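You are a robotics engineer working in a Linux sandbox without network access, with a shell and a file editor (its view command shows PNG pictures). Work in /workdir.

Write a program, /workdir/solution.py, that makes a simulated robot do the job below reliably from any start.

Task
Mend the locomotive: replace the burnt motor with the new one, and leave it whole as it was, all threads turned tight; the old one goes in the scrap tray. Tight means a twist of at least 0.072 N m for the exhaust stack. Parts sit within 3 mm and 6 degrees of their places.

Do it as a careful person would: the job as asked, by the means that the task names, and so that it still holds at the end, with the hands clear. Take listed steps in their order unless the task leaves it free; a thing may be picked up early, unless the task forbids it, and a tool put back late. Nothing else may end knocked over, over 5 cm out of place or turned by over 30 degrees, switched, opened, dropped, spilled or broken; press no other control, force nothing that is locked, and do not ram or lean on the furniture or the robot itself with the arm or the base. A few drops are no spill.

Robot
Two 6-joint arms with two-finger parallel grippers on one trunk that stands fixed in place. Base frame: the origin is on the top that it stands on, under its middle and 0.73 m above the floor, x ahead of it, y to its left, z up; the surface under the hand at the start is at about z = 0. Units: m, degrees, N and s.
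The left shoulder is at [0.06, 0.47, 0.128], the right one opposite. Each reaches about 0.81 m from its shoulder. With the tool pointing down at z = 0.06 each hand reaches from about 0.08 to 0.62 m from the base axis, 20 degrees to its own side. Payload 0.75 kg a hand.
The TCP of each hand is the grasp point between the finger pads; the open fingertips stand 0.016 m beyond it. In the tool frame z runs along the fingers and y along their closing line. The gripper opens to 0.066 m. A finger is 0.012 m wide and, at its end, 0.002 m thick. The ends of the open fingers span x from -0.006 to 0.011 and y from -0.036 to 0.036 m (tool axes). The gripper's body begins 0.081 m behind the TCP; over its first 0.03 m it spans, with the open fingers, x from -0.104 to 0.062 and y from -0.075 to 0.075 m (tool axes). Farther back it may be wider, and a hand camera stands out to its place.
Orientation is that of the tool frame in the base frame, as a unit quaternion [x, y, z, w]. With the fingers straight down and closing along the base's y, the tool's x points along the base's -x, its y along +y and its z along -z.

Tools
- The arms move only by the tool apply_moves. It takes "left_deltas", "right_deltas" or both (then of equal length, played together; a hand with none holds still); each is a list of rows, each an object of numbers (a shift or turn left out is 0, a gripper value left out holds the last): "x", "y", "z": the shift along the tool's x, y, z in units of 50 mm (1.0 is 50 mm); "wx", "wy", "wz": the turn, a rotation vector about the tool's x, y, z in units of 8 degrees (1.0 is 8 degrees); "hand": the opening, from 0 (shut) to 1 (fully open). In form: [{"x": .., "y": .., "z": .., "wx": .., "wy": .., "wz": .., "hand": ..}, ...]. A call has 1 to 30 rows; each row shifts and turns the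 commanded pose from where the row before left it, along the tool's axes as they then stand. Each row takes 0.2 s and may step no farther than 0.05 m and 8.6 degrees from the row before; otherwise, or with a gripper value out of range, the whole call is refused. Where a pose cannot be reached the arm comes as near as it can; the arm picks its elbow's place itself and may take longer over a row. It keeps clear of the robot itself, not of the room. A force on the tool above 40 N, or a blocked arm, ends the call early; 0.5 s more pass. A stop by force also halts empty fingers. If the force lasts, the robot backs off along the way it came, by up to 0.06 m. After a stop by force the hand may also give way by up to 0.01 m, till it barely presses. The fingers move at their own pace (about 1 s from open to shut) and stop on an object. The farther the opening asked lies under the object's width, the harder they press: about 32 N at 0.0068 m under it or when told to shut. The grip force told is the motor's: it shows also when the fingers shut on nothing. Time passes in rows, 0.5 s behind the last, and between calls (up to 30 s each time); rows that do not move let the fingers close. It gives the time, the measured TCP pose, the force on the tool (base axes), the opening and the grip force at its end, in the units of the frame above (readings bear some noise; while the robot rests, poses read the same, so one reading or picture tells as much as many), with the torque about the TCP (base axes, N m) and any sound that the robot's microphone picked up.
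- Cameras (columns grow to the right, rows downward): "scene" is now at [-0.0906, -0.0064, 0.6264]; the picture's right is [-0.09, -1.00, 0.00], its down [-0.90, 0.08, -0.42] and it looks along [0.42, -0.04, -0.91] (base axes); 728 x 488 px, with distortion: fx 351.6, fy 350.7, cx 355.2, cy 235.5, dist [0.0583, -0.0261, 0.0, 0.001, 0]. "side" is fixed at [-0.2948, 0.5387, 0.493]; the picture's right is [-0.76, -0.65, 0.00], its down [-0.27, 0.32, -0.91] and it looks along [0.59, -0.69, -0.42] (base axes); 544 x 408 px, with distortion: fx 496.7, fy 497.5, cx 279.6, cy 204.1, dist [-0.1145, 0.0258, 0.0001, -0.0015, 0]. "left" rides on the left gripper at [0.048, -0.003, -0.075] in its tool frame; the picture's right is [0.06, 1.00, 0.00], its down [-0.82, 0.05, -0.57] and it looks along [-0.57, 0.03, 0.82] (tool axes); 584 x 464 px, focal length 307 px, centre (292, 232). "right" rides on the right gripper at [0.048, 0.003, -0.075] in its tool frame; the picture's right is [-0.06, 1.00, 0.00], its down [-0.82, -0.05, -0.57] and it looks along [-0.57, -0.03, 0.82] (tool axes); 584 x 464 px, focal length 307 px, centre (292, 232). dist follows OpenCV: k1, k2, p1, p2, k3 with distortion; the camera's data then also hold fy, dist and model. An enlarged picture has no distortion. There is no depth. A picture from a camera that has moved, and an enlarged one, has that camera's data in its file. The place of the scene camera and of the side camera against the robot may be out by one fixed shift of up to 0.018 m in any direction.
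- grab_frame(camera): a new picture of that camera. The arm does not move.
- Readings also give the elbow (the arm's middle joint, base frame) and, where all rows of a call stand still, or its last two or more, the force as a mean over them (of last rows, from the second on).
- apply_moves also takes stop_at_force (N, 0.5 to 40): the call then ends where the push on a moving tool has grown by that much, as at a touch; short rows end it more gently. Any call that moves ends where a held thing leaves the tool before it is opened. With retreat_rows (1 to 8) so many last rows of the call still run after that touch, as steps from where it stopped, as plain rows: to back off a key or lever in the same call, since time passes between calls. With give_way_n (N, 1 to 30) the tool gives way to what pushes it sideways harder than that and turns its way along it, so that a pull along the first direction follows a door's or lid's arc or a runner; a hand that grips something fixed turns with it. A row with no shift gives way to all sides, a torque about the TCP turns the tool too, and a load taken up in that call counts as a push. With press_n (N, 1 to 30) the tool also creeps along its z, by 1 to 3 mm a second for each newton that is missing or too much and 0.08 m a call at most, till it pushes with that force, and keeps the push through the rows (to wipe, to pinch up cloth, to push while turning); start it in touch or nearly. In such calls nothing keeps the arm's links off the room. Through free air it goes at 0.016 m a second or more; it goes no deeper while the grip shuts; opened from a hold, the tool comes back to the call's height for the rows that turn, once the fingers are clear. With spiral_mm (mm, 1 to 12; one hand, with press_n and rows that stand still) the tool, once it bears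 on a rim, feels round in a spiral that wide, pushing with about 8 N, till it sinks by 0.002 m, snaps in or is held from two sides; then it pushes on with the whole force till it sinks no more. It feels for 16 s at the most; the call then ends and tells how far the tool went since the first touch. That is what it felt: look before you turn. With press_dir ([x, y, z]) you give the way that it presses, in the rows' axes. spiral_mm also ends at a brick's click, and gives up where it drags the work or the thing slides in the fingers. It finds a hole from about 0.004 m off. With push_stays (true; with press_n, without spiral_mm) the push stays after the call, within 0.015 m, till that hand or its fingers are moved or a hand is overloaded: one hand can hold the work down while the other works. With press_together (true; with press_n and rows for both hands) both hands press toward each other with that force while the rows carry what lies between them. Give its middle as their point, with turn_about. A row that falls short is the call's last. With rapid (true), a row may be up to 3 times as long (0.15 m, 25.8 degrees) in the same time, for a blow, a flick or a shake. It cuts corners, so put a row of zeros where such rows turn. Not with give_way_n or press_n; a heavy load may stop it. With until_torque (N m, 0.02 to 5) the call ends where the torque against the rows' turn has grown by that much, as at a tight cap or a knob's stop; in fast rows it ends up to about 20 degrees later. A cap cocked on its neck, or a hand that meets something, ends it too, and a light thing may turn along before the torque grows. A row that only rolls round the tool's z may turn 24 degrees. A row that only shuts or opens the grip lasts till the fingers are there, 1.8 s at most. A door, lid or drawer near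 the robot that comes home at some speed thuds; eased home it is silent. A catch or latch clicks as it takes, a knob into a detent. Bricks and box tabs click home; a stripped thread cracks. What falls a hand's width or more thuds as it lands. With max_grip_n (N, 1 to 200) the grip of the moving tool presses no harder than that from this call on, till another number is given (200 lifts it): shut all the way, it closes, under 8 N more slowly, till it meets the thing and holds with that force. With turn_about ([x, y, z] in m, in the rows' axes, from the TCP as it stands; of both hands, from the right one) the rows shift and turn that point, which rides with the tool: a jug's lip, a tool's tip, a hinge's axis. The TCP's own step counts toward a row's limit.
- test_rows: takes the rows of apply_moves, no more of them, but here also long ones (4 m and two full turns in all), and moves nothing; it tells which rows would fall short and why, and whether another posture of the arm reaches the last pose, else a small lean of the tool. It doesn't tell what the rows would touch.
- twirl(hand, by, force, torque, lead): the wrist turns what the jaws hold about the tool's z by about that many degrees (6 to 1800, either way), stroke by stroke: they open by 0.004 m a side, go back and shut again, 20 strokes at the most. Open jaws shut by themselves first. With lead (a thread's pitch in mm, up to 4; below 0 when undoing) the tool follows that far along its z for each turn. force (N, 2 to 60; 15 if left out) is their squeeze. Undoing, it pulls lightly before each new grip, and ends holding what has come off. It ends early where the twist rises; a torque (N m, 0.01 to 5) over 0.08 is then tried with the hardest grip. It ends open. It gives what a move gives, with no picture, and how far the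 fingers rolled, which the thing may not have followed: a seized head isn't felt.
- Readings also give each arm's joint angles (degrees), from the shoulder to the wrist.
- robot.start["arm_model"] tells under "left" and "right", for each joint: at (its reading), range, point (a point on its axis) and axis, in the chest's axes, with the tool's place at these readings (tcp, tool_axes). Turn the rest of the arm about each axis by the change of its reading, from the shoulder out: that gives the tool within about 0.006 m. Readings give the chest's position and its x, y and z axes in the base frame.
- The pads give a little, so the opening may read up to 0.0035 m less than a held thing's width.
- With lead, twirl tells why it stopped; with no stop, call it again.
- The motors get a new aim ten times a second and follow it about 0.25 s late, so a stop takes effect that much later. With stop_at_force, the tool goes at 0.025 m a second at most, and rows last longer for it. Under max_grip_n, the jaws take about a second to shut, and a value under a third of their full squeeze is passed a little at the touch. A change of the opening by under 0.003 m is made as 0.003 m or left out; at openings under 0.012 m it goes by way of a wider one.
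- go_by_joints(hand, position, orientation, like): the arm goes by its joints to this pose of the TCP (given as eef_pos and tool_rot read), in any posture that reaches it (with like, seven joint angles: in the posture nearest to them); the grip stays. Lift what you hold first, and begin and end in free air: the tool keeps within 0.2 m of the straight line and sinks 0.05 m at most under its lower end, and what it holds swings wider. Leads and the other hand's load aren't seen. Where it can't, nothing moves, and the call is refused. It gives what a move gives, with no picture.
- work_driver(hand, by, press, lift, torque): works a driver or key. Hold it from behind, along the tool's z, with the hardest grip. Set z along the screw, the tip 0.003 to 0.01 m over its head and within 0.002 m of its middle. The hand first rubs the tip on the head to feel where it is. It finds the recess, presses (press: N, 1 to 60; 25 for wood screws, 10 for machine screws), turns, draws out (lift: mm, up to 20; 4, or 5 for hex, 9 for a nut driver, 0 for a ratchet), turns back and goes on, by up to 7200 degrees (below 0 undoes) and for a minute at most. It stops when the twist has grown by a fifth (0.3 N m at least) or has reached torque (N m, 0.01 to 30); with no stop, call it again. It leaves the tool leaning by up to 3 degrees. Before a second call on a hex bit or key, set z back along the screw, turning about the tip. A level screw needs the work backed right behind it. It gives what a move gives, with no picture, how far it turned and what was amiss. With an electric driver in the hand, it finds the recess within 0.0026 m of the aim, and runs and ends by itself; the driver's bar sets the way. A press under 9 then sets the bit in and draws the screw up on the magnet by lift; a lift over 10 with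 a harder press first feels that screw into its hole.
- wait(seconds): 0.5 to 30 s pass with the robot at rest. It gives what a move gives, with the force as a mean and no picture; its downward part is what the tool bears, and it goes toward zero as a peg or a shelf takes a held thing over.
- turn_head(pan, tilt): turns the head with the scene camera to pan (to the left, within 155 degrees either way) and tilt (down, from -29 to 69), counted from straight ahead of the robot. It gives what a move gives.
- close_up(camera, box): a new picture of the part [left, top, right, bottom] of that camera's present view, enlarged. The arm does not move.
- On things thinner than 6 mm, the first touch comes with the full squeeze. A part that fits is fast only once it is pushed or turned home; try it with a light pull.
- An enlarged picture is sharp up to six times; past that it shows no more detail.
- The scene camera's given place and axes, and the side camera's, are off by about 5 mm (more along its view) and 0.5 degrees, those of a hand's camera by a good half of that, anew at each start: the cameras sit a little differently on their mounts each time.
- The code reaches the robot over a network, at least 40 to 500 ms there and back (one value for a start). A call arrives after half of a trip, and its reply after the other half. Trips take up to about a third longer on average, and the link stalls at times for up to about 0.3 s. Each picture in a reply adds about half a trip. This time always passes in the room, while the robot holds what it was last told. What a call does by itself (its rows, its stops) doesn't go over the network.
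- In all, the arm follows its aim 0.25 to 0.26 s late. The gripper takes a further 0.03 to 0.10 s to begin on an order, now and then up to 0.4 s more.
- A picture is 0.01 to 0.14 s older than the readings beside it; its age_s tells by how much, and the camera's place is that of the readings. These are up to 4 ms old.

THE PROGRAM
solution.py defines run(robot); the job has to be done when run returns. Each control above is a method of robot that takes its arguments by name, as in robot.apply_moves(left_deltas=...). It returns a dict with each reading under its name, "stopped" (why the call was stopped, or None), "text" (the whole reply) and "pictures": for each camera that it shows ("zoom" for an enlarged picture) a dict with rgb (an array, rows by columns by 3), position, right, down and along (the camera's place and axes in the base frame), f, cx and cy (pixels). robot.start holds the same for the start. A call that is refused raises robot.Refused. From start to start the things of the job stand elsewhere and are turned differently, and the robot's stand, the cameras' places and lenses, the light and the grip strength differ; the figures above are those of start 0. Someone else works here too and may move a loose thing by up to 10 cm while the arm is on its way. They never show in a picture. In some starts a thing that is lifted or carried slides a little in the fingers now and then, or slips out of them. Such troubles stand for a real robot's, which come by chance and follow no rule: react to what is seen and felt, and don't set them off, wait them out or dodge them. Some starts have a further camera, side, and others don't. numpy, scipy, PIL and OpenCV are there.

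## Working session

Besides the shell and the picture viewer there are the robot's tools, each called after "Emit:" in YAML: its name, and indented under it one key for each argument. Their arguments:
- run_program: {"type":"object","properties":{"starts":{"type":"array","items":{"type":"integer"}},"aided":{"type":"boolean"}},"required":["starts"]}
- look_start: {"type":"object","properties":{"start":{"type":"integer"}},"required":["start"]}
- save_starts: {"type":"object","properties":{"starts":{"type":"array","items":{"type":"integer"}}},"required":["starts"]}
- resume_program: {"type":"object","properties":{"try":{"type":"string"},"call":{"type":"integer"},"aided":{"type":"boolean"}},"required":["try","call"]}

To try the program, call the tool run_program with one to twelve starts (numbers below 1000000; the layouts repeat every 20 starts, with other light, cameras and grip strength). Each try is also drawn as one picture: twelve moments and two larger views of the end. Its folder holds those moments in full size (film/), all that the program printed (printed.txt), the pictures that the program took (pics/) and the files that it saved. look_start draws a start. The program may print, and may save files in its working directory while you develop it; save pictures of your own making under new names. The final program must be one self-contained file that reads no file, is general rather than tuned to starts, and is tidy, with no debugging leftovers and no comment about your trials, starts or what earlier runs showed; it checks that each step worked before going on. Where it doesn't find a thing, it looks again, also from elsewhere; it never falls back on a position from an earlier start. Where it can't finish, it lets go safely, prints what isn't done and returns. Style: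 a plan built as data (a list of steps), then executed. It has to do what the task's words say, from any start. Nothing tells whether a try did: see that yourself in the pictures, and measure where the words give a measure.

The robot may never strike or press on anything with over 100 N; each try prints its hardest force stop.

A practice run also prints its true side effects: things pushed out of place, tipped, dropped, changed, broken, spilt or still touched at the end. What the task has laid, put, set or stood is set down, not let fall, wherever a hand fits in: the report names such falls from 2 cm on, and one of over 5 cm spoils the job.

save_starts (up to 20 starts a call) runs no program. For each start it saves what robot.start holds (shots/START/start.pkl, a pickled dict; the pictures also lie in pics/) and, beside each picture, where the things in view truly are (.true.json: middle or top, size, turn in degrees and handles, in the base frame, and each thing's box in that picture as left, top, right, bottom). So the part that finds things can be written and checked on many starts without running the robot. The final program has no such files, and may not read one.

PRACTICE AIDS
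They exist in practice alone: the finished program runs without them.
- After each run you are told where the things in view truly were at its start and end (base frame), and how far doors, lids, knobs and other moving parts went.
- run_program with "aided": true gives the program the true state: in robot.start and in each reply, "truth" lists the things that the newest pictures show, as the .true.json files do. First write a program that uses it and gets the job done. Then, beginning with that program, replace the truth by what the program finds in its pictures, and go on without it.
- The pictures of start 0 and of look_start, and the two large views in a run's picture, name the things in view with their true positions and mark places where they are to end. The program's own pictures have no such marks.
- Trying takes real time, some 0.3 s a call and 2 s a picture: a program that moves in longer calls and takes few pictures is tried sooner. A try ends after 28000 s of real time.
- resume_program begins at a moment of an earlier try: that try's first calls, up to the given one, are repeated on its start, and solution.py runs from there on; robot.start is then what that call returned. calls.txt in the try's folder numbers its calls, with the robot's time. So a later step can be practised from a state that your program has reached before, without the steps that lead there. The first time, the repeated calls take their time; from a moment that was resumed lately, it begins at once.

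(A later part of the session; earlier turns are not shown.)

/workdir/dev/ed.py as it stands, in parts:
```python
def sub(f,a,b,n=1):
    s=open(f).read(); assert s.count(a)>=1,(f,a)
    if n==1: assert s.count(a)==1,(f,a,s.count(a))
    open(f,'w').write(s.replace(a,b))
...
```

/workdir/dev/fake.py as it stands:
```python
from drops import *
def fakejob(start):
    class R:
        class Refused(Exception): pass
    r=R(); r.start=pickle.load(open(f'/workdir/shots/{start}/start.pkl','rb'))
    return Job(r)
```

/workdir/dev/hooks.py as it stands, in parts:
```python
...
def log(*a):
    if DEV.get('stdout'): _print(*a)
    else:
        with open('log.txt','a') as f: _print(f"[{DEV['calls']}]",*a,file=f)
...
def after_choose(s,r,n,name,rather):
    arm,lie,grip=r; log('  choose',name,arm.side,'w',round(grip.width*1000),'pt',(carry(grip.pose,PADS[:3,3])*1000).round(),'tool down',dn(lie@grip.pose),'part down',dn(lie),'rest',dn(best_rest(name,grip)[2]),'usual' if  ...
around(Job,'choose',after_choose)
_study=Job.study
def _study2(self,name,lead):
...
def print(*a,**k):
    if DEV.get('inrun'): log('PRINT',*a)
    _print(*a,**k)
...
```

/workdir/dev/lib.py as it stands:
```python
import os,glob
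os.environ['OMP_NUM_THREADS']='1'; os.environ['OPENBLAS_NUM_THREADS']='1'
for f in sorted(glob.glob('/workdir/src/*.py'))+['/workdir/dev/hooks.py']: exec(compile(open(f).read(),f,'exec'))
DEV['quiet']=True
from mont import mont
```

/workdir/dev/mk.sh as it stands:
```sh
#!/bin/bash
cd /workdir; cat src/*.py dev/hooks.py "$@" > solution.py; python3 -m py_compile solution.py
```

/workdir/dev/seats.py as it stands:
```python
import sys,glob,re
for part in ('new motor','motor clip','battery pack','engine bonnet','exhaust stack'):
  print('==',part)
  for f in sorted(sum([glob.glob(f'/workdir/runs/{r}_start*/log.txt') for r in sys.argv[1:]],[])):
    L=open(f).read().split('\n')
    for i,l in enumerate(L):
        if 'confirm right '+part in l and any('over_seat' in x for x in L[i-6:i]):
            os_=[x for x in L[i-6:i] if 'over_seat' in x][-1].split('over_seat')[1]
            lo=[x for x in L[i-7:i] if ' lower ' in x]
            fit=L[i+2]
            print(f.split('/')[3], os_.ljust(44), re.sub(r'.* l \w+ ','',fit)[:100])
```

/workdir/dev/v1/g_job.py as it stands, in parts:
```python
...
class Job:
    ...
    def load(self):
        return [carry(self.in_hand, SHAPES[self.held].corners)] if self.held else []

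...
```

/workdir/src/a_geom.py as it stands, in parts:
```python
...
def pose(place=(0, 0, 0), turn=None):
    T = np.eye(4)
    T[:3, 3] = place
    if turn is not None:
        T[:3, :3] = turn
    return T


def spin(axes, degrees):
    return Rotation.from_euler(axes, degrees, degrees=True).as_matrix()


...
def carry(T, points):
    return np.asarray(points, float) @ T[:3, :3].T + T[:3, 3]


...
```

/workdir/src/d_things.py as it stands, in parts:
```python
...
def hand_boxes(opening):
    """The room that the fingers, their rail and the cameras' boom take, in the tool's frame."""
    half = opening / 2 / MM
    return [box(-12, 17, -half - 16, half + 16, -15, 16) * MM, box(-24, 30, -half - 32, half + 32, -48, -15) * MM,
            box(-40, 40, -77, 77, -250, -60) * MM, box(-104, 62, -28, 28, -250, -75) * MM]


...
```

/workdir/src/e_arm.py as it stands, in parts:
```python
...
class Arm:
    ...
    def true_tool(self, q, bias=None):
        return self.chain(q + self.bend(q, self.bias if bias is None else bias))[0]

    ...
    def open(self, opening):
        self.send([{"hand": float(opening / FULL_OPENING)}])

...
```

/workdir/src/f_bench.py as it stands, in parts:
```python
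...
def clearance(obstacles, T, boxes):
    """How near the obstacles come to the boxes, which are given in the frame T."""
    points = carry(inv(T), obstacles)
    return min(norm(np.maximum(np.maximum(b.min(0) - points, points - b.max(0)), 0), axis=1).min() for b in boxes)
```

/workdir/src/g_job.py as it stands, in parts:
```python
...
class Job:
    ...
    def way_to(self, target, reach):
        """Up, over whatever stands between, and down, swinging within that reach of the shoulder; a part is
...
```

```bash
cd /workdir/dev; cat drops.py | head -30; echo ----; cat t43.py | head -60; echo ----; cat t44.py | head -60; cat ed.py
```

```text
from bun import *
import re
FULL={'burnt motor':'burnt motor','new motor':'new motor'}
def cases():
    for w in sorted(glob.glob('/workdir/runs/034*/D*_1w.pkl')):
        yield w[:-7]
def loadv(f):
    v=undump(f); b=Bench(); vars(b).update(v.d['bench']); v.bench=b; v.name=v.d['name_']; v.fing=list(v.screens); v.screens=b.screens(but=v.name)+v.fing
    return v
def true_centre(c):
    """truth centre and tilt of the dropped part, in the bench frame"""
    out=None
    for f in sorted(glob.glob(c+'_*.pkl')):
        d=pickle.load(open(f,'rb')); T={t['name']:t for t in d['truth'] if 'centre' in t}
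        if d['name_'] in T and 'diesel locomotive' in T:
            l=T['diesel locomotive']; L=pose(np.array(l['centre'])*[1,1,0],spin('z',l['yaw']))
            out=carry(d['bench']['at'][LOCO]@inv(L),T[d['name_']]['centre']),T[d['name_']]['tilt']
    return out
----
from fake import *
import sys
DEV['stdout']=True
res={**pickle.load(open('/tmp/st0.pkl','rb')),**pickle.load(open('/tmp/st1.pkl','rb'))}
import lib; lib.log=lambda *a:None
for i,c in enumerate(sorted(res)):
    if i%2!=int(sys.argv[1]): continue
    v=loadv(c+'_1w.pkl'); name=v.name; job=fakejob(c.split('start')[1].split('/')[0]); job.bench=v.bench; shape=SHAPES[name]
    job.bench.put(name,res[c]); out=[]; t=time.process_time()
    try:
        for k in range(5):
            arm,lie,grip=job.choose(name,job.arms[0]); job.arm=arm; job.bench.put(name,lie)
            at=lie@grip.pose; aside=job.bench.from_under(name)
            q=arm.joints_for(shifted(at,z=0.15) if arm.joints_for(shifted(at,z=0.15)) is not None else at)
            arm.link.reading=dict(arm.link.reading); arm.link.reading[arm.side+'_gripper_width']=0.066
            arm.go=lambda *T,pace=0.03,opening=None,learn=True,arm=arm: setattr(arm,'q',arm.path(T,pace)[-1])
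            job.held=None; job.travel(shifted(at,*way_out(at,carry(lie,shape.corners)))); arm.go(at,pace=0.005)
            job.hold(name,grip); arm.link.reading[arm.side+'_gripper_width']=grip.width
            out.append(f"{arm.side[0]}{180-lean(at):.0f}"+(f"/aside{norm(aside)*1000:.0f}" if aside.any() else ''))
            arm.go(arm.stretched(shifted(at,*aside+0.031*Z)))
            if job.well_held() and arm is job.arms[0]: out.append('OK'); break
            arm.lower=lambda m:None
            def rel(job=job): 
                n,job.held=job.held,None; job.bench.put(n,shifted(job.arm.tool@job.in_hand,z=-0.009))
            job.release=rel
            job.park(job.arms[0]); out.append(f"put{180-lean(arm.tool):.0f}>{lean(job.bench.at[name]):.0f}")
    except Trouble as e: out.append(str(e))
    print(c[23:],name.split()[-1],round(lean(res[c])),*out,f'{time.process_time()-t:.0f}s',flush=True)
----
from fake import *
import sys
res={**pickle.load(open('/tmp/st0.pkl','rb')),**pickle.load(open('/tmp/st1.pkl','rb'))}
ims=[]
for key in ('11/D01','7/D01','11/D04'):
    c='/workdir/runs/034_start'+key
    v=loadv(c+'_1w.pkl'); name=v.name; job=fakejob(key.split('/')[0]); job.bench=b=v.bench; shape=SHAPES[name]; T=res[c]; b.put(name,T)
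    ims.append(ov(v,[(shape,T)]+[(s,A) for s,A,_ in b.screens(name)],1.2))
    print(key,pr(inv(b.at[LOCO])@T),job.arms[0].span(T))
    fine=b.things(2.5*MM,name); ob=np.vstack([fine[norm(fine-T[:3,3],axis=1)<0.09],b.obstacles(but=name)]); ob=ob[ob[:,2]>0.012]
    out=[]
    for cost,lie,grip in ways_to_take(name,T):
        at=lie@grip.pose; o=way_out(at,carry(lie,shape.corners))
        r=[hand(opening_for(grip.width)).distance(carry(inv(shifted(at,*s)),ob)) for s in (0*o,0.3*o,0.6*o,o,o+0.04*Z)]
        out.append((min(r),cost,grip.width,dn(at),np.array(r)*1000,at))
    out.sort(key=lambda o:-o[0])
    for o in out[:5]: print('  ',round(o[0]*1000,1),round(o[1],1),o[2],o[3],o[4],job.arms[0].reaches(o[5]),round(job.arms[0].elbow_room(ob,o[5]),3))
grid(ims,3)
def sub(f,a,b,n=1):
    s=open(f).read(); assert s.count(a)>=1,(f,a)
    if n==1: assert s.count(a)==1,(f,a,s.count(a))
    open(f,'w').write(s.replace(a,b))
def between(f,a,b,new):
    s=open(f).read(); assert s.count(a)==1,(f,a,s.count(a)); i=s.index(a); j=s.index(b,i) if b else len(s)
    open(f,'w').write(s[:i]+new+s[j:])
A,B,C,D,E,F,G=['/workdir/src/'+n for n in 'a_geom.py b_shape.py c_vision.py d_things.py e_arm.py f_bench.py g_job.py'.split()]
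```

```bash
cd /workdir/dev; python3 - <<'E'
from ed import *
sub('hooks.py',"    arm,lie,grip=r; log('  choose'","    arm,lie,grip=r\n    if grip is None: return log('  choose',name,arm.side,'NO GRIP')\n    log('  choose'")
E
./mk.sh; cat lib.py | head -20; cat > t53.py <<'E'
from fake import *
import time
job=fakejob(0); a=job.arms[0]
st=pickle.load(open('/workdir/runs/035_start0/S8.pkl','rb')); vars(job.bench).update(st['bench']); vars(a).update(st['arms'][0])
q0=np.radians([7.6,16,101.3,8.3,66.4,63.1]); q1=np.radians([63.8,15.4,78.1,6.8,87.8,-50.5])
a.q=q0; T1=a.true_tool(q1)
L=pose([0.469,-0.071,0],spin('z',4))
leaf=carry(L,np.array([[-0.0965*(1-z/0.265)*s,y,z] for y in np.arange(-0.21,0.211,0.01) for z in np.arange(0,0.266,0.01) for s in (1,-1)]))
for reach in (1,0.4,0.34,0.28,0.23):
    t=time.process_time()
    try:
        c,path=job.way_to(T1,reach)
        print(reach,round(c,4),len(path),[round(clearance(leaf,a.true_tool(q),hand_boxes(0.066))*1000) for q in path],round(time.process_time()-t,2))
    except Trouble as e: print(reach,e)
E
python3 t53.py
```

```text
import os,glob
os.environ['OMP_NUM_THREADS']='1'; os.environ['OPENBLAS_NUM_THREADS']='1'
for f in sorted(glob.glob('/workdir/src/*.py'))+['/workdir/dev/hooks.py']: exec(compile(open(f).read(),f,'exec'))
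DEV['quiet']=True
from mont import mont
1 0.286 29 [63, 63, 63, 63, 42, 22, 2, 0, 0, 0, 0, 0, 0, 0, 0, 0, 0, 0, 0, 3, 14, 23, 34, 47, 60, 74, 88, 99, 111] 0.47
0.4 0.2647 32 [63, 63, 63, 63, 42, 22, 3, 0, 0, 0, 0, 0, 0, 0, 0, 0, 0, 0, 4, 18, 30, 41, 52, 65, 79, 93, 106, 117, 129, 129, 120, 111] 0.2
0.34 0.025 37 [63, 63, 63, 63, 65, 66, 66, 49, 37, 34, 28, 19, 8, 20, 19, 0, 2, 5, 12, 22, 32, 45, 60, 72, 81, 91, 102, 114, 127, 138, 147, 158, 158, 146, 134, 123, 111] 0.24
0.28 0.0 41 [63, 63, 63, 63, 65, 66, 74, 90, 90, 86, 85, 81, 73, 64, 64, 72, 58, 49, 53, 59, 61, 69, 78, 90, 103, 114, 121, 130, 140, 150, 161, 171, 178, 186, 186, 174, 161, 149, 136, 124, 111] 0.26
0.23 0.0 44 [63, 63, 63, 63, 65, 66, 72, 87, 105, 127, 127, 128, 126, 119, 112, 108, 110, 111, 100, 94, 95, 101, 103, 105, 113, 123, 135, 147, 151, 158, 167, 177, 187, 196, 202, 209, 209, 195, 181, 167, 153, 139, 125, 111] 0.3
```

Emit:
run_program:
  starts: [20,25,27,30,32,33,34,35,36,37,38,39]
  aided: true

```text
start 20: the program ran to its end; ended at 1239 s after 474 calls; force stops 0; side effects: none; picture: runs/036_start20/film.png
truly, at the start (base frame, m): diesel locomotive middle [0.217, -0.034, 0.056], turned -66.0 degrees; new motor middle [0.206, 0.227, 0.017], turned -90.0 degrees; engine bonnet middle [0.228, -0.058, 0.065], turned -66.0 degrees; exhaust stack middle [0.245, -0.096, 0.11], turned -66.0 degrees; scrap tray top [0.258, -0.271, 0.004], turned -107.0 degrees; scrap tray middle [0.258, -0.271, 0.013], turned -107.0 degrees; locomotive leaflet middle [0.469, -0.071, 0.133], turned -86.0 degrees; motor rest middle [0.206, 0.22, 0.005], turned -90.0 degrees
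truly, at the end (base frame, m): diesel locomotive middle [0.219, -0.037, 0.056], turned -68.0 degrees; new motor middle [0.224, -0.051, 0.049], turned -68.0 degrees; engine bonnet middle [0.229, -0.06, 0.065], turned -68.0 degrees; exhaust stack middle [0.244, -0.1, 0.11], turned 97.0 degrees; burnt motor middle [0.258, -0.274, 0.015], turned -107.0 degrees; scrap tray top [0.258, -0.271, 0.004], turned -107.0 degrees; scrap tray middle [0.258, -0.271, 0.013], turned -107.0 degrees; motor rest middle [0.206, 0.22, 0.005], turned -90.0 degrees; locomotive leaflet middle [0.469, -0.071, 0.133], turned -86.0 degrees
Trying to press the motor clip home: the motor clip has slid in the fingers.
Trying to press the motor clip home: the motor clip slipped out of the fingers.
DONE

start 25: the program ran to its end; ended at 1216 s after 483 calls; force stops 0; side effects: none; picture: runs/036_start25/film.png
truly, at the start (base frame, m): diesel locomotive middle [0.158, -0.075, 0.056], turned -80.0 degrees; new motor middle [0.206, 0.227, 0.017], turned -90.0 degrees; engine bonnet middle [0.162, -0.1, 0.065], turned -80.0 degrees; exhaust stack middle [0.17, -0.142, 0.11], turned -80.0 degrees; scrap tray top [0.185, -0.319, 0.004], turned -62.0 degrees; scrap tray middle [0.185, -0.319, 0.013], turned -62.0 degrees; locomotive leaflet middle [0.456, -0.075, 0.133], turned -80.0 degrees; motor rest middle [0.206, 0.22, 0.005], turned -90.0 degrees
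truly, at the end (base frame, m): diesel locomotive middle [0.158, -0.076, 0.056], turned -79.0 degrees; new motor middle [0.16, -0.091, 0.049], turned -79.0 degrees; engine bonnet middle [0.163, -0.101, 0.065], turned -79.0 degrees; exhaust stack middle [0.171, -0.142, 0.11], turned 15.0 degrees; burnt motor middle [0.179, -0.316, 0.015], turned -63.0 degrees; scrap tray top [0.185, -0.319, 0.004], turned -62.0 degrees; scrap tray middle [0.185, -0.319, 0.013], turned -62.0 degrees; motor rest middle [0.206, 0.22, 0.005], turned -90.0 degrees; locomotive leaflet middle [0.456, -0.075, 0.133], turned -80.0 degrees
Trying to fit the battery pack: the battery pack is not where it was.
DONE

start 27: the program ran to its end; ended at 1063 s after 439 calls; force stops 0; side effects: none; picture: runs/036_start27/film.png
truly, at the start (base frame, m): diesel locomotive middle [0.221, -0.056, 0.056], turned -119.0 degrees; new motor middle [0.206, 0.227, 0.017], turned -90.0 degrees; engine bonnet middle [0.209, -0.079, 0.065], turned -119.0 degrees; exhaust stack middle [0.188, -0.115, 0.11], turned -119.0 degrees; scrap tray top [0.259, -0.351, 0.004], turned -89.0 degrees; scrap tray middle [0.259, -0.351, 0.013], turned -89.0 degrees; motor rest middle [0.206, 0.22, 0.005], turned -90.0 degrees
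truly, at the end (base frame, m): diesel locomotive middle [0.22, -0.059, 0.056], turned -121.0 degrees; new motor middle [0.214, -0.073, 0.049], turned -121.0 degrees; engine bonnet middle [0.207, -0.082, 0.065], turned -121.0 degrees; exhaust stack middle [0.186, -0.118, 0.11], turned 0.0 degrees; burnt motor middle [0.26, -0.349, 0.015], turned -90.0 degrees; scrap tray top [0.259, -0.351, 0.004], turned -89.0 degrees; scrap tray middle [0.259, -0.351, 0.013], turned -89.0 degrees; motor rest middle [0.206, 0.22, 0.005], turned -90.0 degrees
DONE

start 30: the program ran to its end; ended at 899 s after 427 calls; force stops 0; side effects: none; picture: runs/036_start30/film.png
truly, at the start (base frame, m): diesel locomotive middle [0.333, -0.081, 0.056], turned -126.0 degrees; new motor middle [0.306, 0.227, 0.017], turned -90.0 degrees; engine bonnet middle [0.318, -0.102, 0.065], turned -126.0 degrees; exhaust stack middle [0.293, -0.136, 0.11], turned -126.0 degrees; scrap tray top [0.278, -0.302, 0.004], turned -125.0 degrees; scrap tray middle [0.278, -0.302, 0.013], turned -125.0 degrees; motor rest middle [0.306, 0.22, 0.005], turned -90.0 degrees; locomotive leaflet middle [0.597, 0.02, 0.133], turned -88.0 degrees
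truly, at the end (base frame, m): diesel locomotive middle [0.332, -0.084, 0.056], turned -128.0 degrees; new motor middle [0.324, -0.096, 0.049], turned -128.0 degrees; engine bonnet middle [0.316, -0.104, 0.065], turned -128.0 degrees; exhaust stack middle [0.29, -0.137, 0.11], turned -4.0 degrees; burnt motor middle [0.275, -0.303, 0.015], turned -124.0 degrees; scrap tray top [0.278, -0.301, 0.004], turned -125.0 degrees; scrap tray middle [0.278, -0.301, 0.013], turned -125.0 degrees; motor rest middle [0.306, 0.22, 0.005], turned -90.0 degrees
DONE

start 32: the program ran to its end; ended at 1039 s after 499 calls; force stops 0; side effects: none; picture: runs/036_start32/film.png
truly, at the start (base frame, m): diesel locomotive middle [0.234, -0.039, 0.056], turned -114.0 degrees; new motor middle [0.306, 0.227, 0.017], turned -90.0 degrees; engine bonnet middle [0.223, -0.063, 0.065], turned -114.0 degrees; exhaust stack middle [0.206, -0.101, 0.11], turned -114.0 degrees; scrap tray top [0.294, -0.304, 0.004], turned -112.0 degrees; scrap tray middle [0.294, -0.304, 0.013], turned -112.0 degrees; motor rest middle [0.306, 0.22, 0.005], turned -90.0 degrees; locomotive leaflet middle [0.623, -0.107, 0.133], turned -88.0 degrees
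truly, at the end (base frame, m): diesel locomotive middle [0.234, -0.042, 0.056], turned -114.0 degrees; new motor middle [0.228, -0.056, 0.049], turned -115.0 degrees; engine bonnet middle [0.224, -0.067, 0.065], turned -115.0 degrees; exhaust stack middle [0.206, -0.104, 0.11], turned 7.0 degrees; burnt motor middle [0.288, -0.303, 0.015], turned -112.0 degrees; scrap tray top [0.294, -0.304, 0.004], turned -112.0 degrees; scrap tray middle [0.294, -0.304, 0.013], turned -112.0 degrees; motor rest middle [0.306, 0.22, 0.005], turned -90.0 degrees
Trying to fit the new motor: the right hand was stopped: stopped in row 6 (right hand): the held thing left the tool; the commanded pose is now the measured one.
DONE

start 33: the program ran to its end; ended at 993 s after 419 calls; force stops 0; side effects: none; picture: runs/036_start33/film.png
truly, at the start (base frame, m): diesel locomotive middle [0.404, -0.095, 0.056], turned -56.0 degrees; new motor middle [0.306, 0.227, 0.017], turned -90.0 degrees; engine bonnet middle [0.418, -0.117, 0.065], turned -56.0 degrees; exhaust stack middle [0.442, -0.152, 0.11], turned -56.0 degrees; scrap tray top [0.32, -0.348, 0.004], turned -115.0 degrees; scrap tray middle [0.32, -0.348, 0.013], turned -115.0 degrees; motor rest middle [0.306, 0.22, 0.005], turned -90.0 degrees; locomotive leaflet middle [0.618, -0.072, 0.133], turned -90.0 degrees
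truly, at the end (base frame, m): diesel locomotive middle [0.405, -0.097, 0.056], turned -57.0 degrees; new motor middle [0.413, -0.109, 0.049], turned -57.0 degrees; engine bonnet middle [0.419, -0.119, 0.065], turned -57.0 degrees; exhaust stack middle [0.442, -0.154, 0.11], turned 152.0 degrees; burnt motor middle [0.32, -0.349, 0.015], turned -115.0 degrees; scrap tray top [0.32, -0.348, 0.004], turned -115.0 degrees; scrap tray middle [0.32, -0.348, 0.013], turned -115.0 degrees; motor rest middle [0.306, 0.22, 0.005], turned -90.0 degrees
DONE

start 34: the program ran to its end; ended at 994 s after 450 calls; force stops 0; side effects: none; picture: runs/036_start34/film.png
truly, at the start (base frame, m): diesel locomotive middle [0.22, 0.0, 0.056], turned -156.0 degrees; new motor middle [0.306, 0.227, 0.017], turned -90.0 degrees; engine bonnet middle [0.197, -0.011, 0.065], turned -156.0 degrees; exhaust stack middle [0.158, -0.028, 0.11], turned -156.0 degrees; scrap tray top [0.301, -0.278, 0.004], turned -85.0 degrees; motor rest middle [0.306, 0.22, 0.005], turned -90.0 degrees; locomotive leaflet middle [0.573, -0.08, 0.133], turned -99.0 degrees; scrap tray middle [0.301, -0.278, 0.013], turned -85.0 degrees
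truly, at the end (base frame, m): diesel locomotive middle [0.218, 0.0, 0.056], turned -157.0 degrees; new motor middle [0.204, -0.006, 0.049], turned -158.0 degrees; engine bonnet middle [0.194, -0.01, 0.065], turned -157.0 degrees; exhaust stack middle [0.155, -0.027, 0.11], turned -139.0 degrees; burnt motor middle [0.301, -0.275, 0.015], turned -86.0 degrees; scrap tray top [0.301, -0.278, 0.004], turned -85.0 degrees; scrap tray middle [0.301, -0.278, 0.013], turned -85.0 degrees; motor rest middle [0.306, 0.22, 0.005], turned -90.0 degrees
DONE

start 35: the program ran to its end; ended at 898 s after 452 calls; force stops 0; side effects: none; picture: runs/036_start35/film.png
truly, at the start (base frame, m): diesel locomotive middle [0.292, -0.056, 0.056], turned -72.0 degrees; new motor middle [0.306, 0.227, 0.017], turned -90.0 degrees; engine bonnet middle [0.3, -0.08, 0.065], turned -72.0 degrees; exhaust stack middle [0.313, -0.12, 0.11], turned -72.0 degrees; scrap tray top [0.284, -0.304, 0.004], turned -81.0 degrees; scrap tray middle [0.284, -0.304, 0.013], turned -81.0 degrees; locomotive leaflet middle [0.563, -0.082, 0.133], turned -108.0 degrees; motor rest middle [0.306, 0.22, 0.005], turned -90.0 degrees
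truly, at the end (base frame, m): diesel locomotive middle [0.294, -0.058, 0.056], turned -74.0 degrees; new motor middle [0.298, -0.072, 0.049], turned -74.0 degrees; engine bonnet middle [0.301, -0.083, 0.065], turned -74.0 degrees; exhaust stack middle [0.313, -0.123, 0.11], turned 107.0 degrees; burnt motor middle [0.28, -0.303, 0.015], turned -81.0 degrees; scrap tray top [0.284, -0.304, 0.004], turned -81.0 degrees; scrap tray middle [0.284, -0.304, 0.013], turned -81.0 degrees; motor rest middle [0.306, 0.22, 0.005], turned -90.0 degrees
DONE

start 36: the program ran to its end; ended at 922 s after 447 calls; force stops 0; side effects: none; picture: runs/036_start36/film.png
truly, at the start (base frame, m): diesel locomotive middle [0.287, -0.037, 0.056], turned -122.0 degrees; new motor middle [0.206, 0.227, 0.017], turned -90.0 degrees; engine bonnet middle [0.273, -0.058, 0.065], turned -122.0 degrees; exhaust stack middle [0.25, -0.094, 0.11], turned -122.0 degrees; scrap tray top [0.213, -0.328, 0.004], turned -110.0 degrees; scrap tray middle [0.213, -0.328, 0.013], turned -110.0 degrees; motor rest middle [0.206, 0.22, 0.005], turned -90.0 degrees; locomotive leaflet middle [0.506, 0.027, 0.133], turned -93.0 degrees
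truly, at the end (base frame, m): diesel locomotive middle [0.282, -0.039, 0.056], turned -122.0 degrees; new motor middle [0.274, -0.052, 0.049], turned -122.0 degrees; engine bonnet middle [0.268, -0.062, 0.065], turned -122.0 degrees; exhaust stack middle [0.246, -0.097, 0.11], turned 1.0 degrees; burnt motor middle [0.214, -0.328, 0.015], turned -110.0 degrees; scrap tray top [0.213, -0.328, 0.004], turned -110.0 degrees; scrap tray middle [0.213, -0.328, 0.013], turned -110.0 degrees; motor rest middle [0.206, 0.22, 0.005], turned -90.0 degrees
DONE

start 37: the program ran to its end; ended at 1114 s after 523 calls; force stops 0; side effects: none; picture: runs/036_start37/film.png
truly, at the start (base frame, m): diesel locomotive middle [0.324, -0.079, 0.056], turned -21.0 degrees; new motor middle [0.306, 0.227, 0.017], turned -90.0 degrees; engine bonnet middle [0.348, -0.088, 0.065], turned -21.0 degrees; exhaust stack middle [0.388, -0.103, 0.11], turned -21.0 degrees; scrap tray top [0.355, -0.355, 0.004], turned -83.0 degrees; scrap tray middle [0.355, -0.355, 0.013], turned -83.0 degrees; motor rest middle [0.306, 0.22, 0.005], turned -90.0 degrees; locomotive leaflet middle [0.595, 0.011, 0.133], turned -96.0 degrees
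truly, at the end (base frame, m): diesel locomotive middle [0.326, -0.082, 0.056], turned -19.0 degrees; new motor middle [0.34, -0.086, 0.049], turned -20.0 degrees; engine bonnet middle [0.351, -0.09, 0.065], turned -19.0 degrees; exhaust stack middle [0.39, -0.104, 0.11], turned -154.0 degrees; burnt motor middle [0.355, -0.353, 0.015], turned -82.0 degrees; scrap tray top [0.355, -0.355, 0.004], turned -83.0 degrees; scrap tray middle [0.355, -0.355, 0.013], turned -83.0 degrees; motor rest middle [0.306, 0.22, 0.005], turned -90.0 degrees
Trying to fit the new motor: the right hand was stopped: stopped in row 7 (right hand): the held thing left the tool; the commanded pose is now the measured one.
Trying to screw the exhaust stack on tight: the exhaust stack has slid in the fingers.
DONE

start 38: the program ran to its end; ended at 1063 s after 455 calls; force stops 0; side effects: none; picture: runs/036_start38/film.png
truly, at the start (base frame, m): diesel locomotive middle [0.261, -0.096, 0.056], turned -38.0 degrees; new motor middle [0.306, 0.227, 0.017], turned -90.0 degrees; engine bonnet middle [0.281, -0.112, 0.065], turned -38.0 degrees; exhaust stack middle [0.315, -0.138, 0.11], turned -38.0 degrees; scrap tray top [0.345, -0.348, 0.004], turned -107.0 degrees; scrap tray middle [0.345, -0.348, 0.013], turned -107.0 degrees; motor rest middle [0.306, 0.22, 0.005], turned -90.0 degrees
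truly, at the end (base frame, m): diesel locomotive middle [0.261, -0.098, 0.056], turned -39.0 degrees; new motor middle [0.272, -0.107, 0.049], turned -39.0 degrees; engine bonnet middle [0.281, -0.114, 0.065], turned -39.0 degrees; exhaust stack middle [0.314, -0.141, 0.11], turned -179.0 degrees; burnt motor middle [0.346, -0.343, 0.015], turned -107.0 degrees; scrap tray top [0.345, -0.348, 0.004], turned -107.0 degrees; scrap tray middle [0.345, -0.348, 0.013], turned -107.0 degrees; motor rest middle [0.306, 0.22, 0.005], turned -90.0 degrees
DONE

start 39: the program ran to its end; ended at 1118 s after 466 calls; force stops 0; side effects: none; picture: runs/036_start39/film.png
truly, at the start (base frame, m): diesel locomotive middle [0.283, -0.022, 0.056], turned -126.0 degrees; new motor middle [0.306, 0.227, 0.017], turned -90.0 degrees; engine bonnet middle [0.268, -0.043, 0.065], turned -126.0 degrees; exhaust stack middle [0.243, -0.077, 0.11], turned -126.0 degrees; scrap tray top [0.294, -0.333, 0.004], turned -95.0 degrees; scrap tray middle [0.294, -0.333, 0.013], turned -95.0 degrees; motor rest middle [0.306, 0.22, 0.005], turned -90.0 degrees; locomotive leaflet middle [0.575, -0.012, 0.133], turned -92.0 degrees
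truly, at the end (base frame, m): diesel locomotive middle [0.28, -0.024, 0.056], turned -125.0 degrees; new motor middle [0.271, -0.036, 0.049], turned -125.0 degrees; engine bonnet middle [0.266, -0.046, 0.065], turned -125.0 degrees; exhaust stack middle [0.241, -0.08, 0.11], turned -2.0 degrees; burnt motor middle [0.29, -0.328, 0.015], turned -96.0 degrees; scrap tray top [0.294, -0.333, 0.004], turned -95.0 degrees; scrap tray middle [0.294, -0.333, 0.013], turned -95.0 degrees; motor rest middle [0.306, 0.22, 0.005], turned -90.0 degrees
DONE
```

```bash
cd /workdir; cp -r src dev/v4; grep -H -E "MOVED|PRINT|END|STOPPED|BAD|NOT well|hunt" runs/036_start*/log.txt | sed 's#runs/036_##; s#/log.txt##' | cut -c1-220; python3 dev/seats.py 036
```

```text
start20:[252]    NOT well held [-0.5 -0.   6.5  0.1  2.6  0.1]
start20:[252] PRINT Trying to press the motor clip home: the motor clip has slid in the fingers.
start20:[254] PRINT Trying to press the motor clip home: the motor clip slipped out of the fingers.
start20:[267]   hunt right motor clip
start20:[467] STOPPED apply_moves stopped in row 11 (right hand): the torque grew by the amount asked; the commanded pose is now the measured one
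start20:[474] PRINT DONE
start20:[474] END sim 1238.3 real 1966 pics 88
start25:[291]    L083 l pack s=0.03 c=0.00 v=8.0 BAD d=[ 0.  -2.4  0.2  0.   0.   0. ] T[   7 -189    8]y-60t0
start25:[291] PRINT Trying to fit the battery pack: the battery pack is not where it was.
start25:[296]   hunt right battery pack
start25:[476] STOPPED apply_moves stopped in row 15 (right hand): the torque grew by the amount asked; the commanded pose is now the measured one
start25:[483] PRINT DONE
start25:[483] END sim 1215.9 real 1923 pics 93
start27:[237] MOVED diesel locomotive [0.221, -0.057, 0.056] -120.0 -> [0.218, -0.055, 0.056] -120.0 4
start27:[238] MOVED diesel locomotive [0.218, -0.055, 0.056] -120.0 -> [0.221, -0.057, 0.056] -120.0 0
start27:[424] STOPPED apply_moves stopped in row 10 (right hand): the torque grew by the amount asked; the commanded pose is now the measured one
start27:[439] PRINT DONE
start27:[439] END sim 1063.0 real 1616 pics 77
start30:[420] STOPPED apply_moves stopped in row 9 (right hand): the torque grew by the amount asked; the commanded pose is now the measured one
start30:[427] PRINT DONE
start30:[427] END sim 898.5 real 1409 pics 78
start32:[220] STOPPED apply_moves stopped in row 6 (right hand): the held thing left the tool; the commanded pose is now the measured one
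start32:[220] PRINT Trying to fit the new motor: the right hand was stopped: stopped in row 6 (right hand): the held thing left the tool; the commanded pose is now the measured one.
start32:[226]   hunt right new motor
start32:[243]    NOT well held [  -6.1   -0.2   -2.7    0.    -4.3 -179. ]
start32:[403]    L111 l locomot s=0.32 c=1.00 v=0.3 BAD d=[-1.1 -0.3  0.8 -0.   0.1  0. ] T[235 -41  56]y-115t0
start32:[492] STOPPED apply_moves stopped in row 11 (right hand): the torque grew by the amount asked; the commanded pose is now the measured one
start32:[499] PRINT DONE
start32:[499] END sim 1039.1 real 1690 pics 88
start33:[413] STOPPED apply_moves stopped in row 10 (right hand): the torque grew by the amount asked; the commanded pose is now the measured one
start33:[419] PRINT DONE
start33:[419] END sim 993.3 real 1506 pics 76
start34:[348]    L099 l locomot s=0.00 c=0.00 v=0.0 BAD d=[0. 0. 0. 0. 0. 0.] T[219  -1  56]y-156t0
start34:[443] STOPPED apply_moves stopped in row 14 (right hand): the torque grew by the amount asked; the commanded pose is now the measured one
start34:[450] PRINT DONE
start34:[450] END sim 993.6 real 1517 pics 76
start35:[445] STOPPED apply_moves stopped in row 9 (right hand): the torque grew by the amount asked; the commanded pose is now the measured one
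start35:[452] PRINT DONE
start35:[452] END sim 898.3 real 1462 pics 79
start36:[421] MOVED diesel locomotive [0.285, -0.039, 0.056] -122.0 -> [0.282, -0.04, 0.056] -122.0 0
start36:[438] STOPPED apply_moves stopped in row 10 (right hand): the torque grew by the amount asked; the commanded pose is now the measured one
start36:[447] PRINT DONE
start36:[447] END sim 921.9 real 1462 pics 76
start37:[231] STOPPED apply_moves stopped in row 7 (right hand): the held thing left the tool; the commanded pose is now the measured one
start37:[231] PRINT Trying to fit the new motor: the right hand was stopped: stopped in row 7 (right hand): the held thing left the tool; the commanded pose is now the measured one.
start37:[237]   hunt right new motor
start37:[423]    NOT well held [-1.1 -0.1  5.3 -0.2  1.9 -0. ]
start37:[423] PRINT Trying to screw the exhaust stack on tight: the exhaust stack has slid in the fingers.
start37:[513] STOPPED apply_moves stopped in row 10 (right hand): the torque grew by the amount asked; the commanded pose is now the measured one
start37:[523] PRINT DONE
start37:[523] END sim 1114.1 real 1790 pics 91
start38:[446] STOPPED apply_moves stopped in row 8 (right hand): the torque grew by the amount asked; the commanded pose is now the measured one
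start38:[455] PRINT DONE
start38:[455] END sim 1063.2 real 1621 pics 80
start39:[350]    L102 l bonnet s=0.35 c=0.37 v=3.5 BAD d=[ -0.5 -36.7  -0.2   0.1   0.2   0.7] T[ 291 -169   27]y-119t0
start39:[459] STOPPED apply_moves stopped in row 8 (right hand): the torque grew by the amount asked; the commanded pose is now the measured one
start39:[466] PRINT DONE
start39:[466] END sim 1118.2 real 1737 pics 82
== new motor
036_start20  0.5 [ 0.2 -1.1  0.3 -0.6 -0.1 -0.2]         s=0.97 c=0.64 v=4.4 d=[ 0.6 -1.   0.5 -0.   0.1 -0.2] T[223 -49  49]y-67t0
036_start25  0.7 [ 0.4 -0.9  0.6 -0.1 -0.1  0.1]         s=0.97 c=0.69 v=4.4 d=[ 0.5 -1.1  0.4  0.1  0.1  0.1] T[159 -90  49]y-80t0
036_start27  2.5 [ 1.2  0.7  2.2  0.4 -0.6 -0.2]         s=0.85 c=0.83 v=4.3 d=[ 0.5  1.2  0.4 -0.2  0.1  0.1] T[215 -71  49]y-120t0
036_start30  1.3 [ 0.8  1.6  1.2  0.2 -0.1 -0.1]         s=0.88 c=0.74 v=4.4 d=[ 0.5  1.1  0.5 -0.1  0.1 -0.1] T[326 -95  49]y-127t0
036_start32  0.4 [ 0.7  0.2  0.4 -0.  -0.  -0. ]         s=0.88 c=0.63 v=4.4 d=[ 0.1 -0.2  0.6 -0.2  0.1 -0.1] T[228 -54  49]y-116t180
036_start33  1.4 [-0.1 -0.4  1.1 -1.5  0.1  0.1]         s=0.95 c=0.80 v=4.4 d=[-0.2 -0.4  1.  -0.1  0.1  0.2] T[ 412 -108   49]y-56t0
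036_start34  0.5 [ 0.4  0.4  0.3  0.5 -0.1 -0.2]         s=0.92 c=0.71 v=4.3 d=[ 0.3  0.3  0.6  0.   0.1 -0.1] T[206  -7  49]y-156t0
036_start35  0.8 [ 0.7 -0.2  0.7 -0.2 -0.2 -0.2]         s=0.97 c=0.79 v=4.4 d=[ 0.5 -0.1  0.8 -0.   0.2 -0.1] T[297 -70  49]y-73t0
036_start36  0.9 [ 1.  -0.1  0.7  0.8 -0.1  0.1]         s=0.85 c=0.89 v=4.3 d=[ 0.5 -0.5  0.5  0.1  0.1  0.2] T[277 -51  49]y-123t0
036_start37  0.6 [ 1.   0.6  0.5 -0.2 -0.1 -0.3]         s=0.93 c=0.70 v=4.4 d=[ 0.1  1.   0.5 -0.   0.1 -0.3] T[340 -85  49]y-20t0
036_start38  1.2 [ 0.9  0.8  1.1 -0.3 -0.3  0.2]         s=0.96 c=0.73 v=4.4 d=[-0.1  0.1  1.  -0.1  0.1 -0. ] T[ 272 -106   49]y-38t0
036_start39  0.7 [ 0.6 -0.3  0.5  0.6 -0.1  0.2]         s=0.88 c=0.74 v=4.4 d=[ 0.2 -0.6  0.5 -0.1  0.1  0.2] T[273 -35  49]y-125t0
== motor clip
036_start20  0.9 [ 0.5  0.4  0.6 -0.4 -0.3 -0.1]         s=0.75 c=0.99 v=13.2 d=[ 0.2  0.1  0.2  0.1 -0.   0. ] T[227 -55  53]y113t0
036_start25  1.7 [ 0.1  0.3  1.  -0.4 -1.   0.1]         s=0.82 c=0.99 v=13.1 d=[ 0.2 -0.   0.2  0.1 -0.1 -0.1] T[162 -96  53]y-80t0
036_start27  1.5 [-0.  -0.6  1.1  0.2 -0.6  0.1]         s=0.61 c=0.99 v=13.2 d=[ 0.3 -0.1  0.6 -0.  -0.2  0. ] T[210 -76  53]y-120t0
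036_start30  1.4 [ 0.3 -0.4  1.2 -0.1 -0.4  0.1]         s=0.69 c=0.99 v=13.2 d=[ 0.2  0.   0.2 -0.  -0.  -0.1] T[ 320 -100   53]y-127t0
036_start32  1.1 [-0.2 -0.4  0.6 -0.  -1.  -0.1]         s=0.72 c=0.99 v=13.2 d=[ 0.2  0.   0.2  0.  -0.1 -0.1] T[225 -61  53]y-116t0
036_start33  1.3 [ 0.5  0.2  1.  -0.3 -0.3 -0.1]         s=0.55 c=1.00 v=13.0 d=[ 0.2  0.   0.5  0.1 -0.1 -0.1] T[ 417 -114   53]y-56t0
036_start34  1.0 [ 0.  -0.2  0.5  0.3 -0.7  0.1]         s=0.75 c=1.00 v=13.2 d=[ 0.1 -0.   0.1 -0.1 -0.1  0. ] T[199 -10  53]y-156t0
036_start35  1.2 [ 0.1 -0.   0.9 -0.6 -0.2  0. ]         s=0.63 c=1.00 v=13.2 d=[ 0.3 -0.2  0.5 -0.1 -0.2  0.1] T[299 -77  53]y-73t0
036_start36  1.6 [ 0.1 -0.1  1.   0.4 -0.8 -0. ]         s=0.58 c=1.00 v=13.2 d=[-0.  -0.  -0.  -0.2  0.2  0. ] T[274 -57  53]y-123t0
036_start37  1.1 [-0.2 -0.5  0.9 -0.5 -0.1 -0.1]         s=0.81 c=0.99 v=13.2 d=[ 0.2 -0.   0.3 -0.  -0.2  0.4] T[346 -89  53]y-19t0
036_start38  1.9 [ 0.4 -0.5  1.5 -0.8 -0.2  0.2]         s=0.56 c=1.00 v=13.1 d=[ 0.4 -0.1  0.7 -0.  -0.2  0.3] T[ 278 -111   53]y-38t0
036_start39  1.3 [ 0.2 -0.1  0.9 -0.  -0.7  0.1]         s=0.66 c=0.99 v=13.2 d=[ 0.1  0.   0.2  0.1 -0.  -0. ] T[269 -41  53]y-125t0
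== battery pack
036_start20  0.3 [-0.7  0.4  0.1  0.2  0.1 -0.2]         s=0.97 c=1.00 v=7.6 d=[-0.3  0.5  0.4  0.  -0.1 -0.1] T[227 -54  72]y-67t0
036_start25  -0.2 [-0.2 -0.4 -0.2 -0.2  0.1  0.2]        s=0.96 c=0.96 v=7.6 d=[-0.3 -0.4 -0.   0.   0.   0.4] T[161 -96  72]y-79t0
036_start27  0.2 [-0.6 -0.3  0.  -0.3  0.2 -0.2]         s=0.90 c=0.94 v=7.6 d=[-0.5  0.3  0.6  0.1  0.  -0. ] T[211 -76  72]y-120t0
036_start30  0.2 [-0.7  0.8  0.1 -0.1  0.3 -0. ]         s=0.94 c=0.94 v=7.6 d=[-0.4  0.5  0.5  0.  -0.1 -0.1] T[ 321 -100   72]y-127t0
036_start32  -0.0 [-0.6  0.5 -0.1 -0.2 -0.   0. ]        s=0.91 c=0.95 v=7.6 d=[-0.5  0.5  0.3 -0.  -0.1 -0.1] T[226 -60  72]y-116t0
036_start33  0.4 [-0.6  0.5  0.1 -0.5  0.4 -0.1]         s=0.95 c=0.98 v=7.5 d=[-0.4  0.5  0.4  0.  -0.   0. ] T[ 417 -113   72]y-56t0
036_start34  0.1 [ 0.4  0.5 -0.1  0.4  0.3  0. ]         s=0.97 c=0.95 v=7.6 d=[ 0.7  0.4  0.1  0.1 -0.   0.1] T[199 -10  72]y-156t0
036_start35  0.3 [ 0.5 -0.4 -0.1 -0.5  0.5  0.1]         s=0.80 c=0.97 v=7.6 d=[ 0.4 -0.5  0.3  0.   0.1 -0.1] T[299 -78  72]y-73t0
036_start36  0.0 [ 0.5 -0.3 -0.1  0.2  0.2 -0.1]         s=0.95 c=0.97 v=7.6 d=[ 0.5 -0.3 -0.2  0.1  0.2 -0.1] T[273 -57  72]y-123t0
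036_start37  0.4 [ 0.2 -0.4  0.2 -0.2  0.4 -0.3]         s=0.88 c=0.96 v=7.6 d=[ 0.1 -0.3  0.1 -0.   0.  -0.2] T[346 -89  72]y-20t0
036_start38  0.4 [ 0.5 -0.3  0.2 -0.7  0.  -0.2]         s=0.87 c=0.98 v=7.6 d=[ 0.5 -0.5  0.2  0.1  0.2  0.1] T[ 278 -112   72]y-38t0
036_start39  -0.3 [ 0.5 -0.4 -0.3  0.1  0.   0. ]        s=0.92 c=0.94 v=7.6 d=[ 0.6 -0.6  0.1  0.   0.1 -0. ] T[269 -42  72]y-125t0
== engine bonnet
036_start20  0.2 [-0.9 -0.  -0.3 -0.7 -0.1 -0.1]         s=1.00 c=0.96 v=1.8 d=[ 0.4 -0.  -0.  -0.  -0.   0. ] T[229 -59  65]y-67t0
036_start25  -0.0 [-0.4 -0.5 -0.3 -0.2  0.1  0.4]        s=0.99 c=0.96 v=1.8 d=[ 0.1 -0.  -0.2  0.  -0.1  0.2] T[ 163 -101   65]y-79t0
036_start27  0.4 [-0.7  0.   0.2  0.1 -0.2 -0.1]         s=0.97 c=0.72 v=1.9 d=[ 0.2 -0.1  0.5  0.1  0.2 -0.1] T[208 -80  65]y-120t0
036_start30  0.5 [-0.1  0.1  0.3  0.1  0.1 -0. ]         s=0.96 c=0.99 v=2.4 d=[ 0.5 -0.4  0.3  0.1  0.2 -0. ] T[ 317 -104   65]y-127t0
036_start32  0.1 [ 0.1  0.2 -0.1 -0.1 -0.1 -0.1]         s=0.99 c=0.96 v=1.9 d=[ 0.4  0.5 -0.  -0.1 -0.1 -0. ] T[224 -65  65]y-116t0
036_start33  0.5 [-0.1 -0.1  0.1 -0.5  0.1 -0.2]         s=0.99 c=0.75 v=1.8 d=[ 0.2 -0.3  0.2  0.1  0.   0. ] T[ 419 -118   65]y-57t0
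036_start34  1.2 [-0.2 -0.1  0.2  1.3  0.4 -0.1]         s=0.99 c=0.98 v=1.8 d=[ 0.1 -0.2 -0.3  0.1 -0.1 -0. ] T[195 -11  65]y-156t0
036_start35  0.6 [ 0.8 -0.5  0.2 -0.3 -0.2 -0.1]         s=0.99 c=0.89 v=1.8 d=[ 0.3 -0.1  0.1  0.  -0.  -0. ] T[300 -82  65]y-73t0
036_start36  0.4 [ 0.6  0.1  0.2  0.  -0.1 -0.1]         s=1.00 c=0.87 v=1.8 d=[ 0.2  0.4 -0.   0.   0.   0. ] T[272 -61  65]y-123t0
036_start37  1.0 [ 0.7  0.1  0.6 -0.5 -0.1 -0.2]         s=0.99 c=0.97 v=1.8 d=[ 0.2  0.4  0.1 -0.  -0.2 -0.1] T[350 -90  65]y-20t0
036_start38  1.3 [ 1.1  0.4  1.  -0.6 -0.  -0.2]         s=0.96 c=0.88 v=1.8 d=[-0.3  0.5  0.6 -0.1  0.2 -0. ] T[ 281 -113   65]y-38t0
036_start39  0.8 [ 0.4  0.4  0.5  0.3 -0.2 -0. ]         s=1.00 c=0.84 v=1.8 d=[-0.1  0.2 -0.2 -0.   0.1  0.1] T[267 -45  65]y-125t0
== exhaust stack
036_start20  3.5 [ 0.2 -0.9  3.3 -0.2 -0.8  0. ]         s=0.94 c=0.96 v=2.1 d=[ 0.1 -0.5  0.6 -0.1  0.   0.1] T[244 -98 114]y129t0
036_start25  3.8 [-0.2  0.5  3.7 -0.1 -0.7 -0.4]         s=0.93 c=0.92 v=2.3 d=[-0.1  0.2  0.8 -0.1 -0.1 -0. ] T[ 171 -142  114]y85t0
036_start27  2.9 [-1.  -0.4  2.7 -0.  -1.2  0.1]         s=0.94 c=0.74 v=2.3 d=[-0.3  0.   0.3 -0.1 -0.  -0. ] T[ 187 -116  114]y15t0
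036_start30  4.0 [ 0.2  0.3  3.7  0.1 -1.4 -0.1]         s=0.93 c=0.84 v=2.7 d=[-0.3  0.3  0.6 -0.1 -0.2  0.1] T[ 292 -137  114]y9t0
036_start32  3.6 [-0.6 -0.   3.5  0.2 -0.9 -0.1]         s=0.96 c=0.91 v=2.6 d=[ 0.  -0.5  0.9 -0.1 -0.2  0.1] T[ 206 -102  114]y19t0
036_start33  3.5 [-0.2 -0.2  3.3 -0.2 -0.9  0.1]         s=0.96 c=0.62 v=2.2 d=[-0.1  0.4  0.5 -0.1 -0.2  0.1] T[ 442 -153  114]y170t0
036_start34  3.6 [-0.2 -0.7  3.5  0.  -1.   0. ]         s=0.95 c=0.89 v=2.5 d=[ 0.3 -0.   0.9 -0.1 -0.2 -0. ] T[157 -28 114]y-67t0
036_start35  3.6 [-0.7  0.8  3.5 -0.4 -0.6 -0.2]         s=0.92 c=0.57 v=2.5 d=[-0.4  0.3  0.3 -0.  -0.1  0. ] T[ 313 -121  114]y122t0
036_start36  3.3 [ 0.2 -0.4  3.2  0.2 -0.8  0. ]         s=0.99 c=0.59 v=2.5 d=[-0.1 -0.3  0.7 -0.1 -0.1 -0. ] T[249 -96 114]y13t0
036_start37  3.4 [-0.1 -0.1  3.2 -0.  -0.6 -0. ]         s=0.97 c=0.59 v=2.8 d=[-0.1 -0.   0.8 -0.1 -0.2 -0. ] T[ 390 -104  114]y-124t0
036_start38  2.8 [ 0.4 -1.2  2.7 -0.1 -0.4 -0. ]         s=0.91 c=0.58 v=2.2 d=[-0.2  0.3  0.3  0.  -0.1  0.2] T[ 313 -141  114]y-170t0
036_start39  3.5 [-0.9 -0.2  3.4  0.2 -0.7  0.2]         s=0.98 c=0.92 v=2.4 d=[ 0.2 -0.4  1.1  0.1 -0.1  0. ] T[243 -79 114]y10t0
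```

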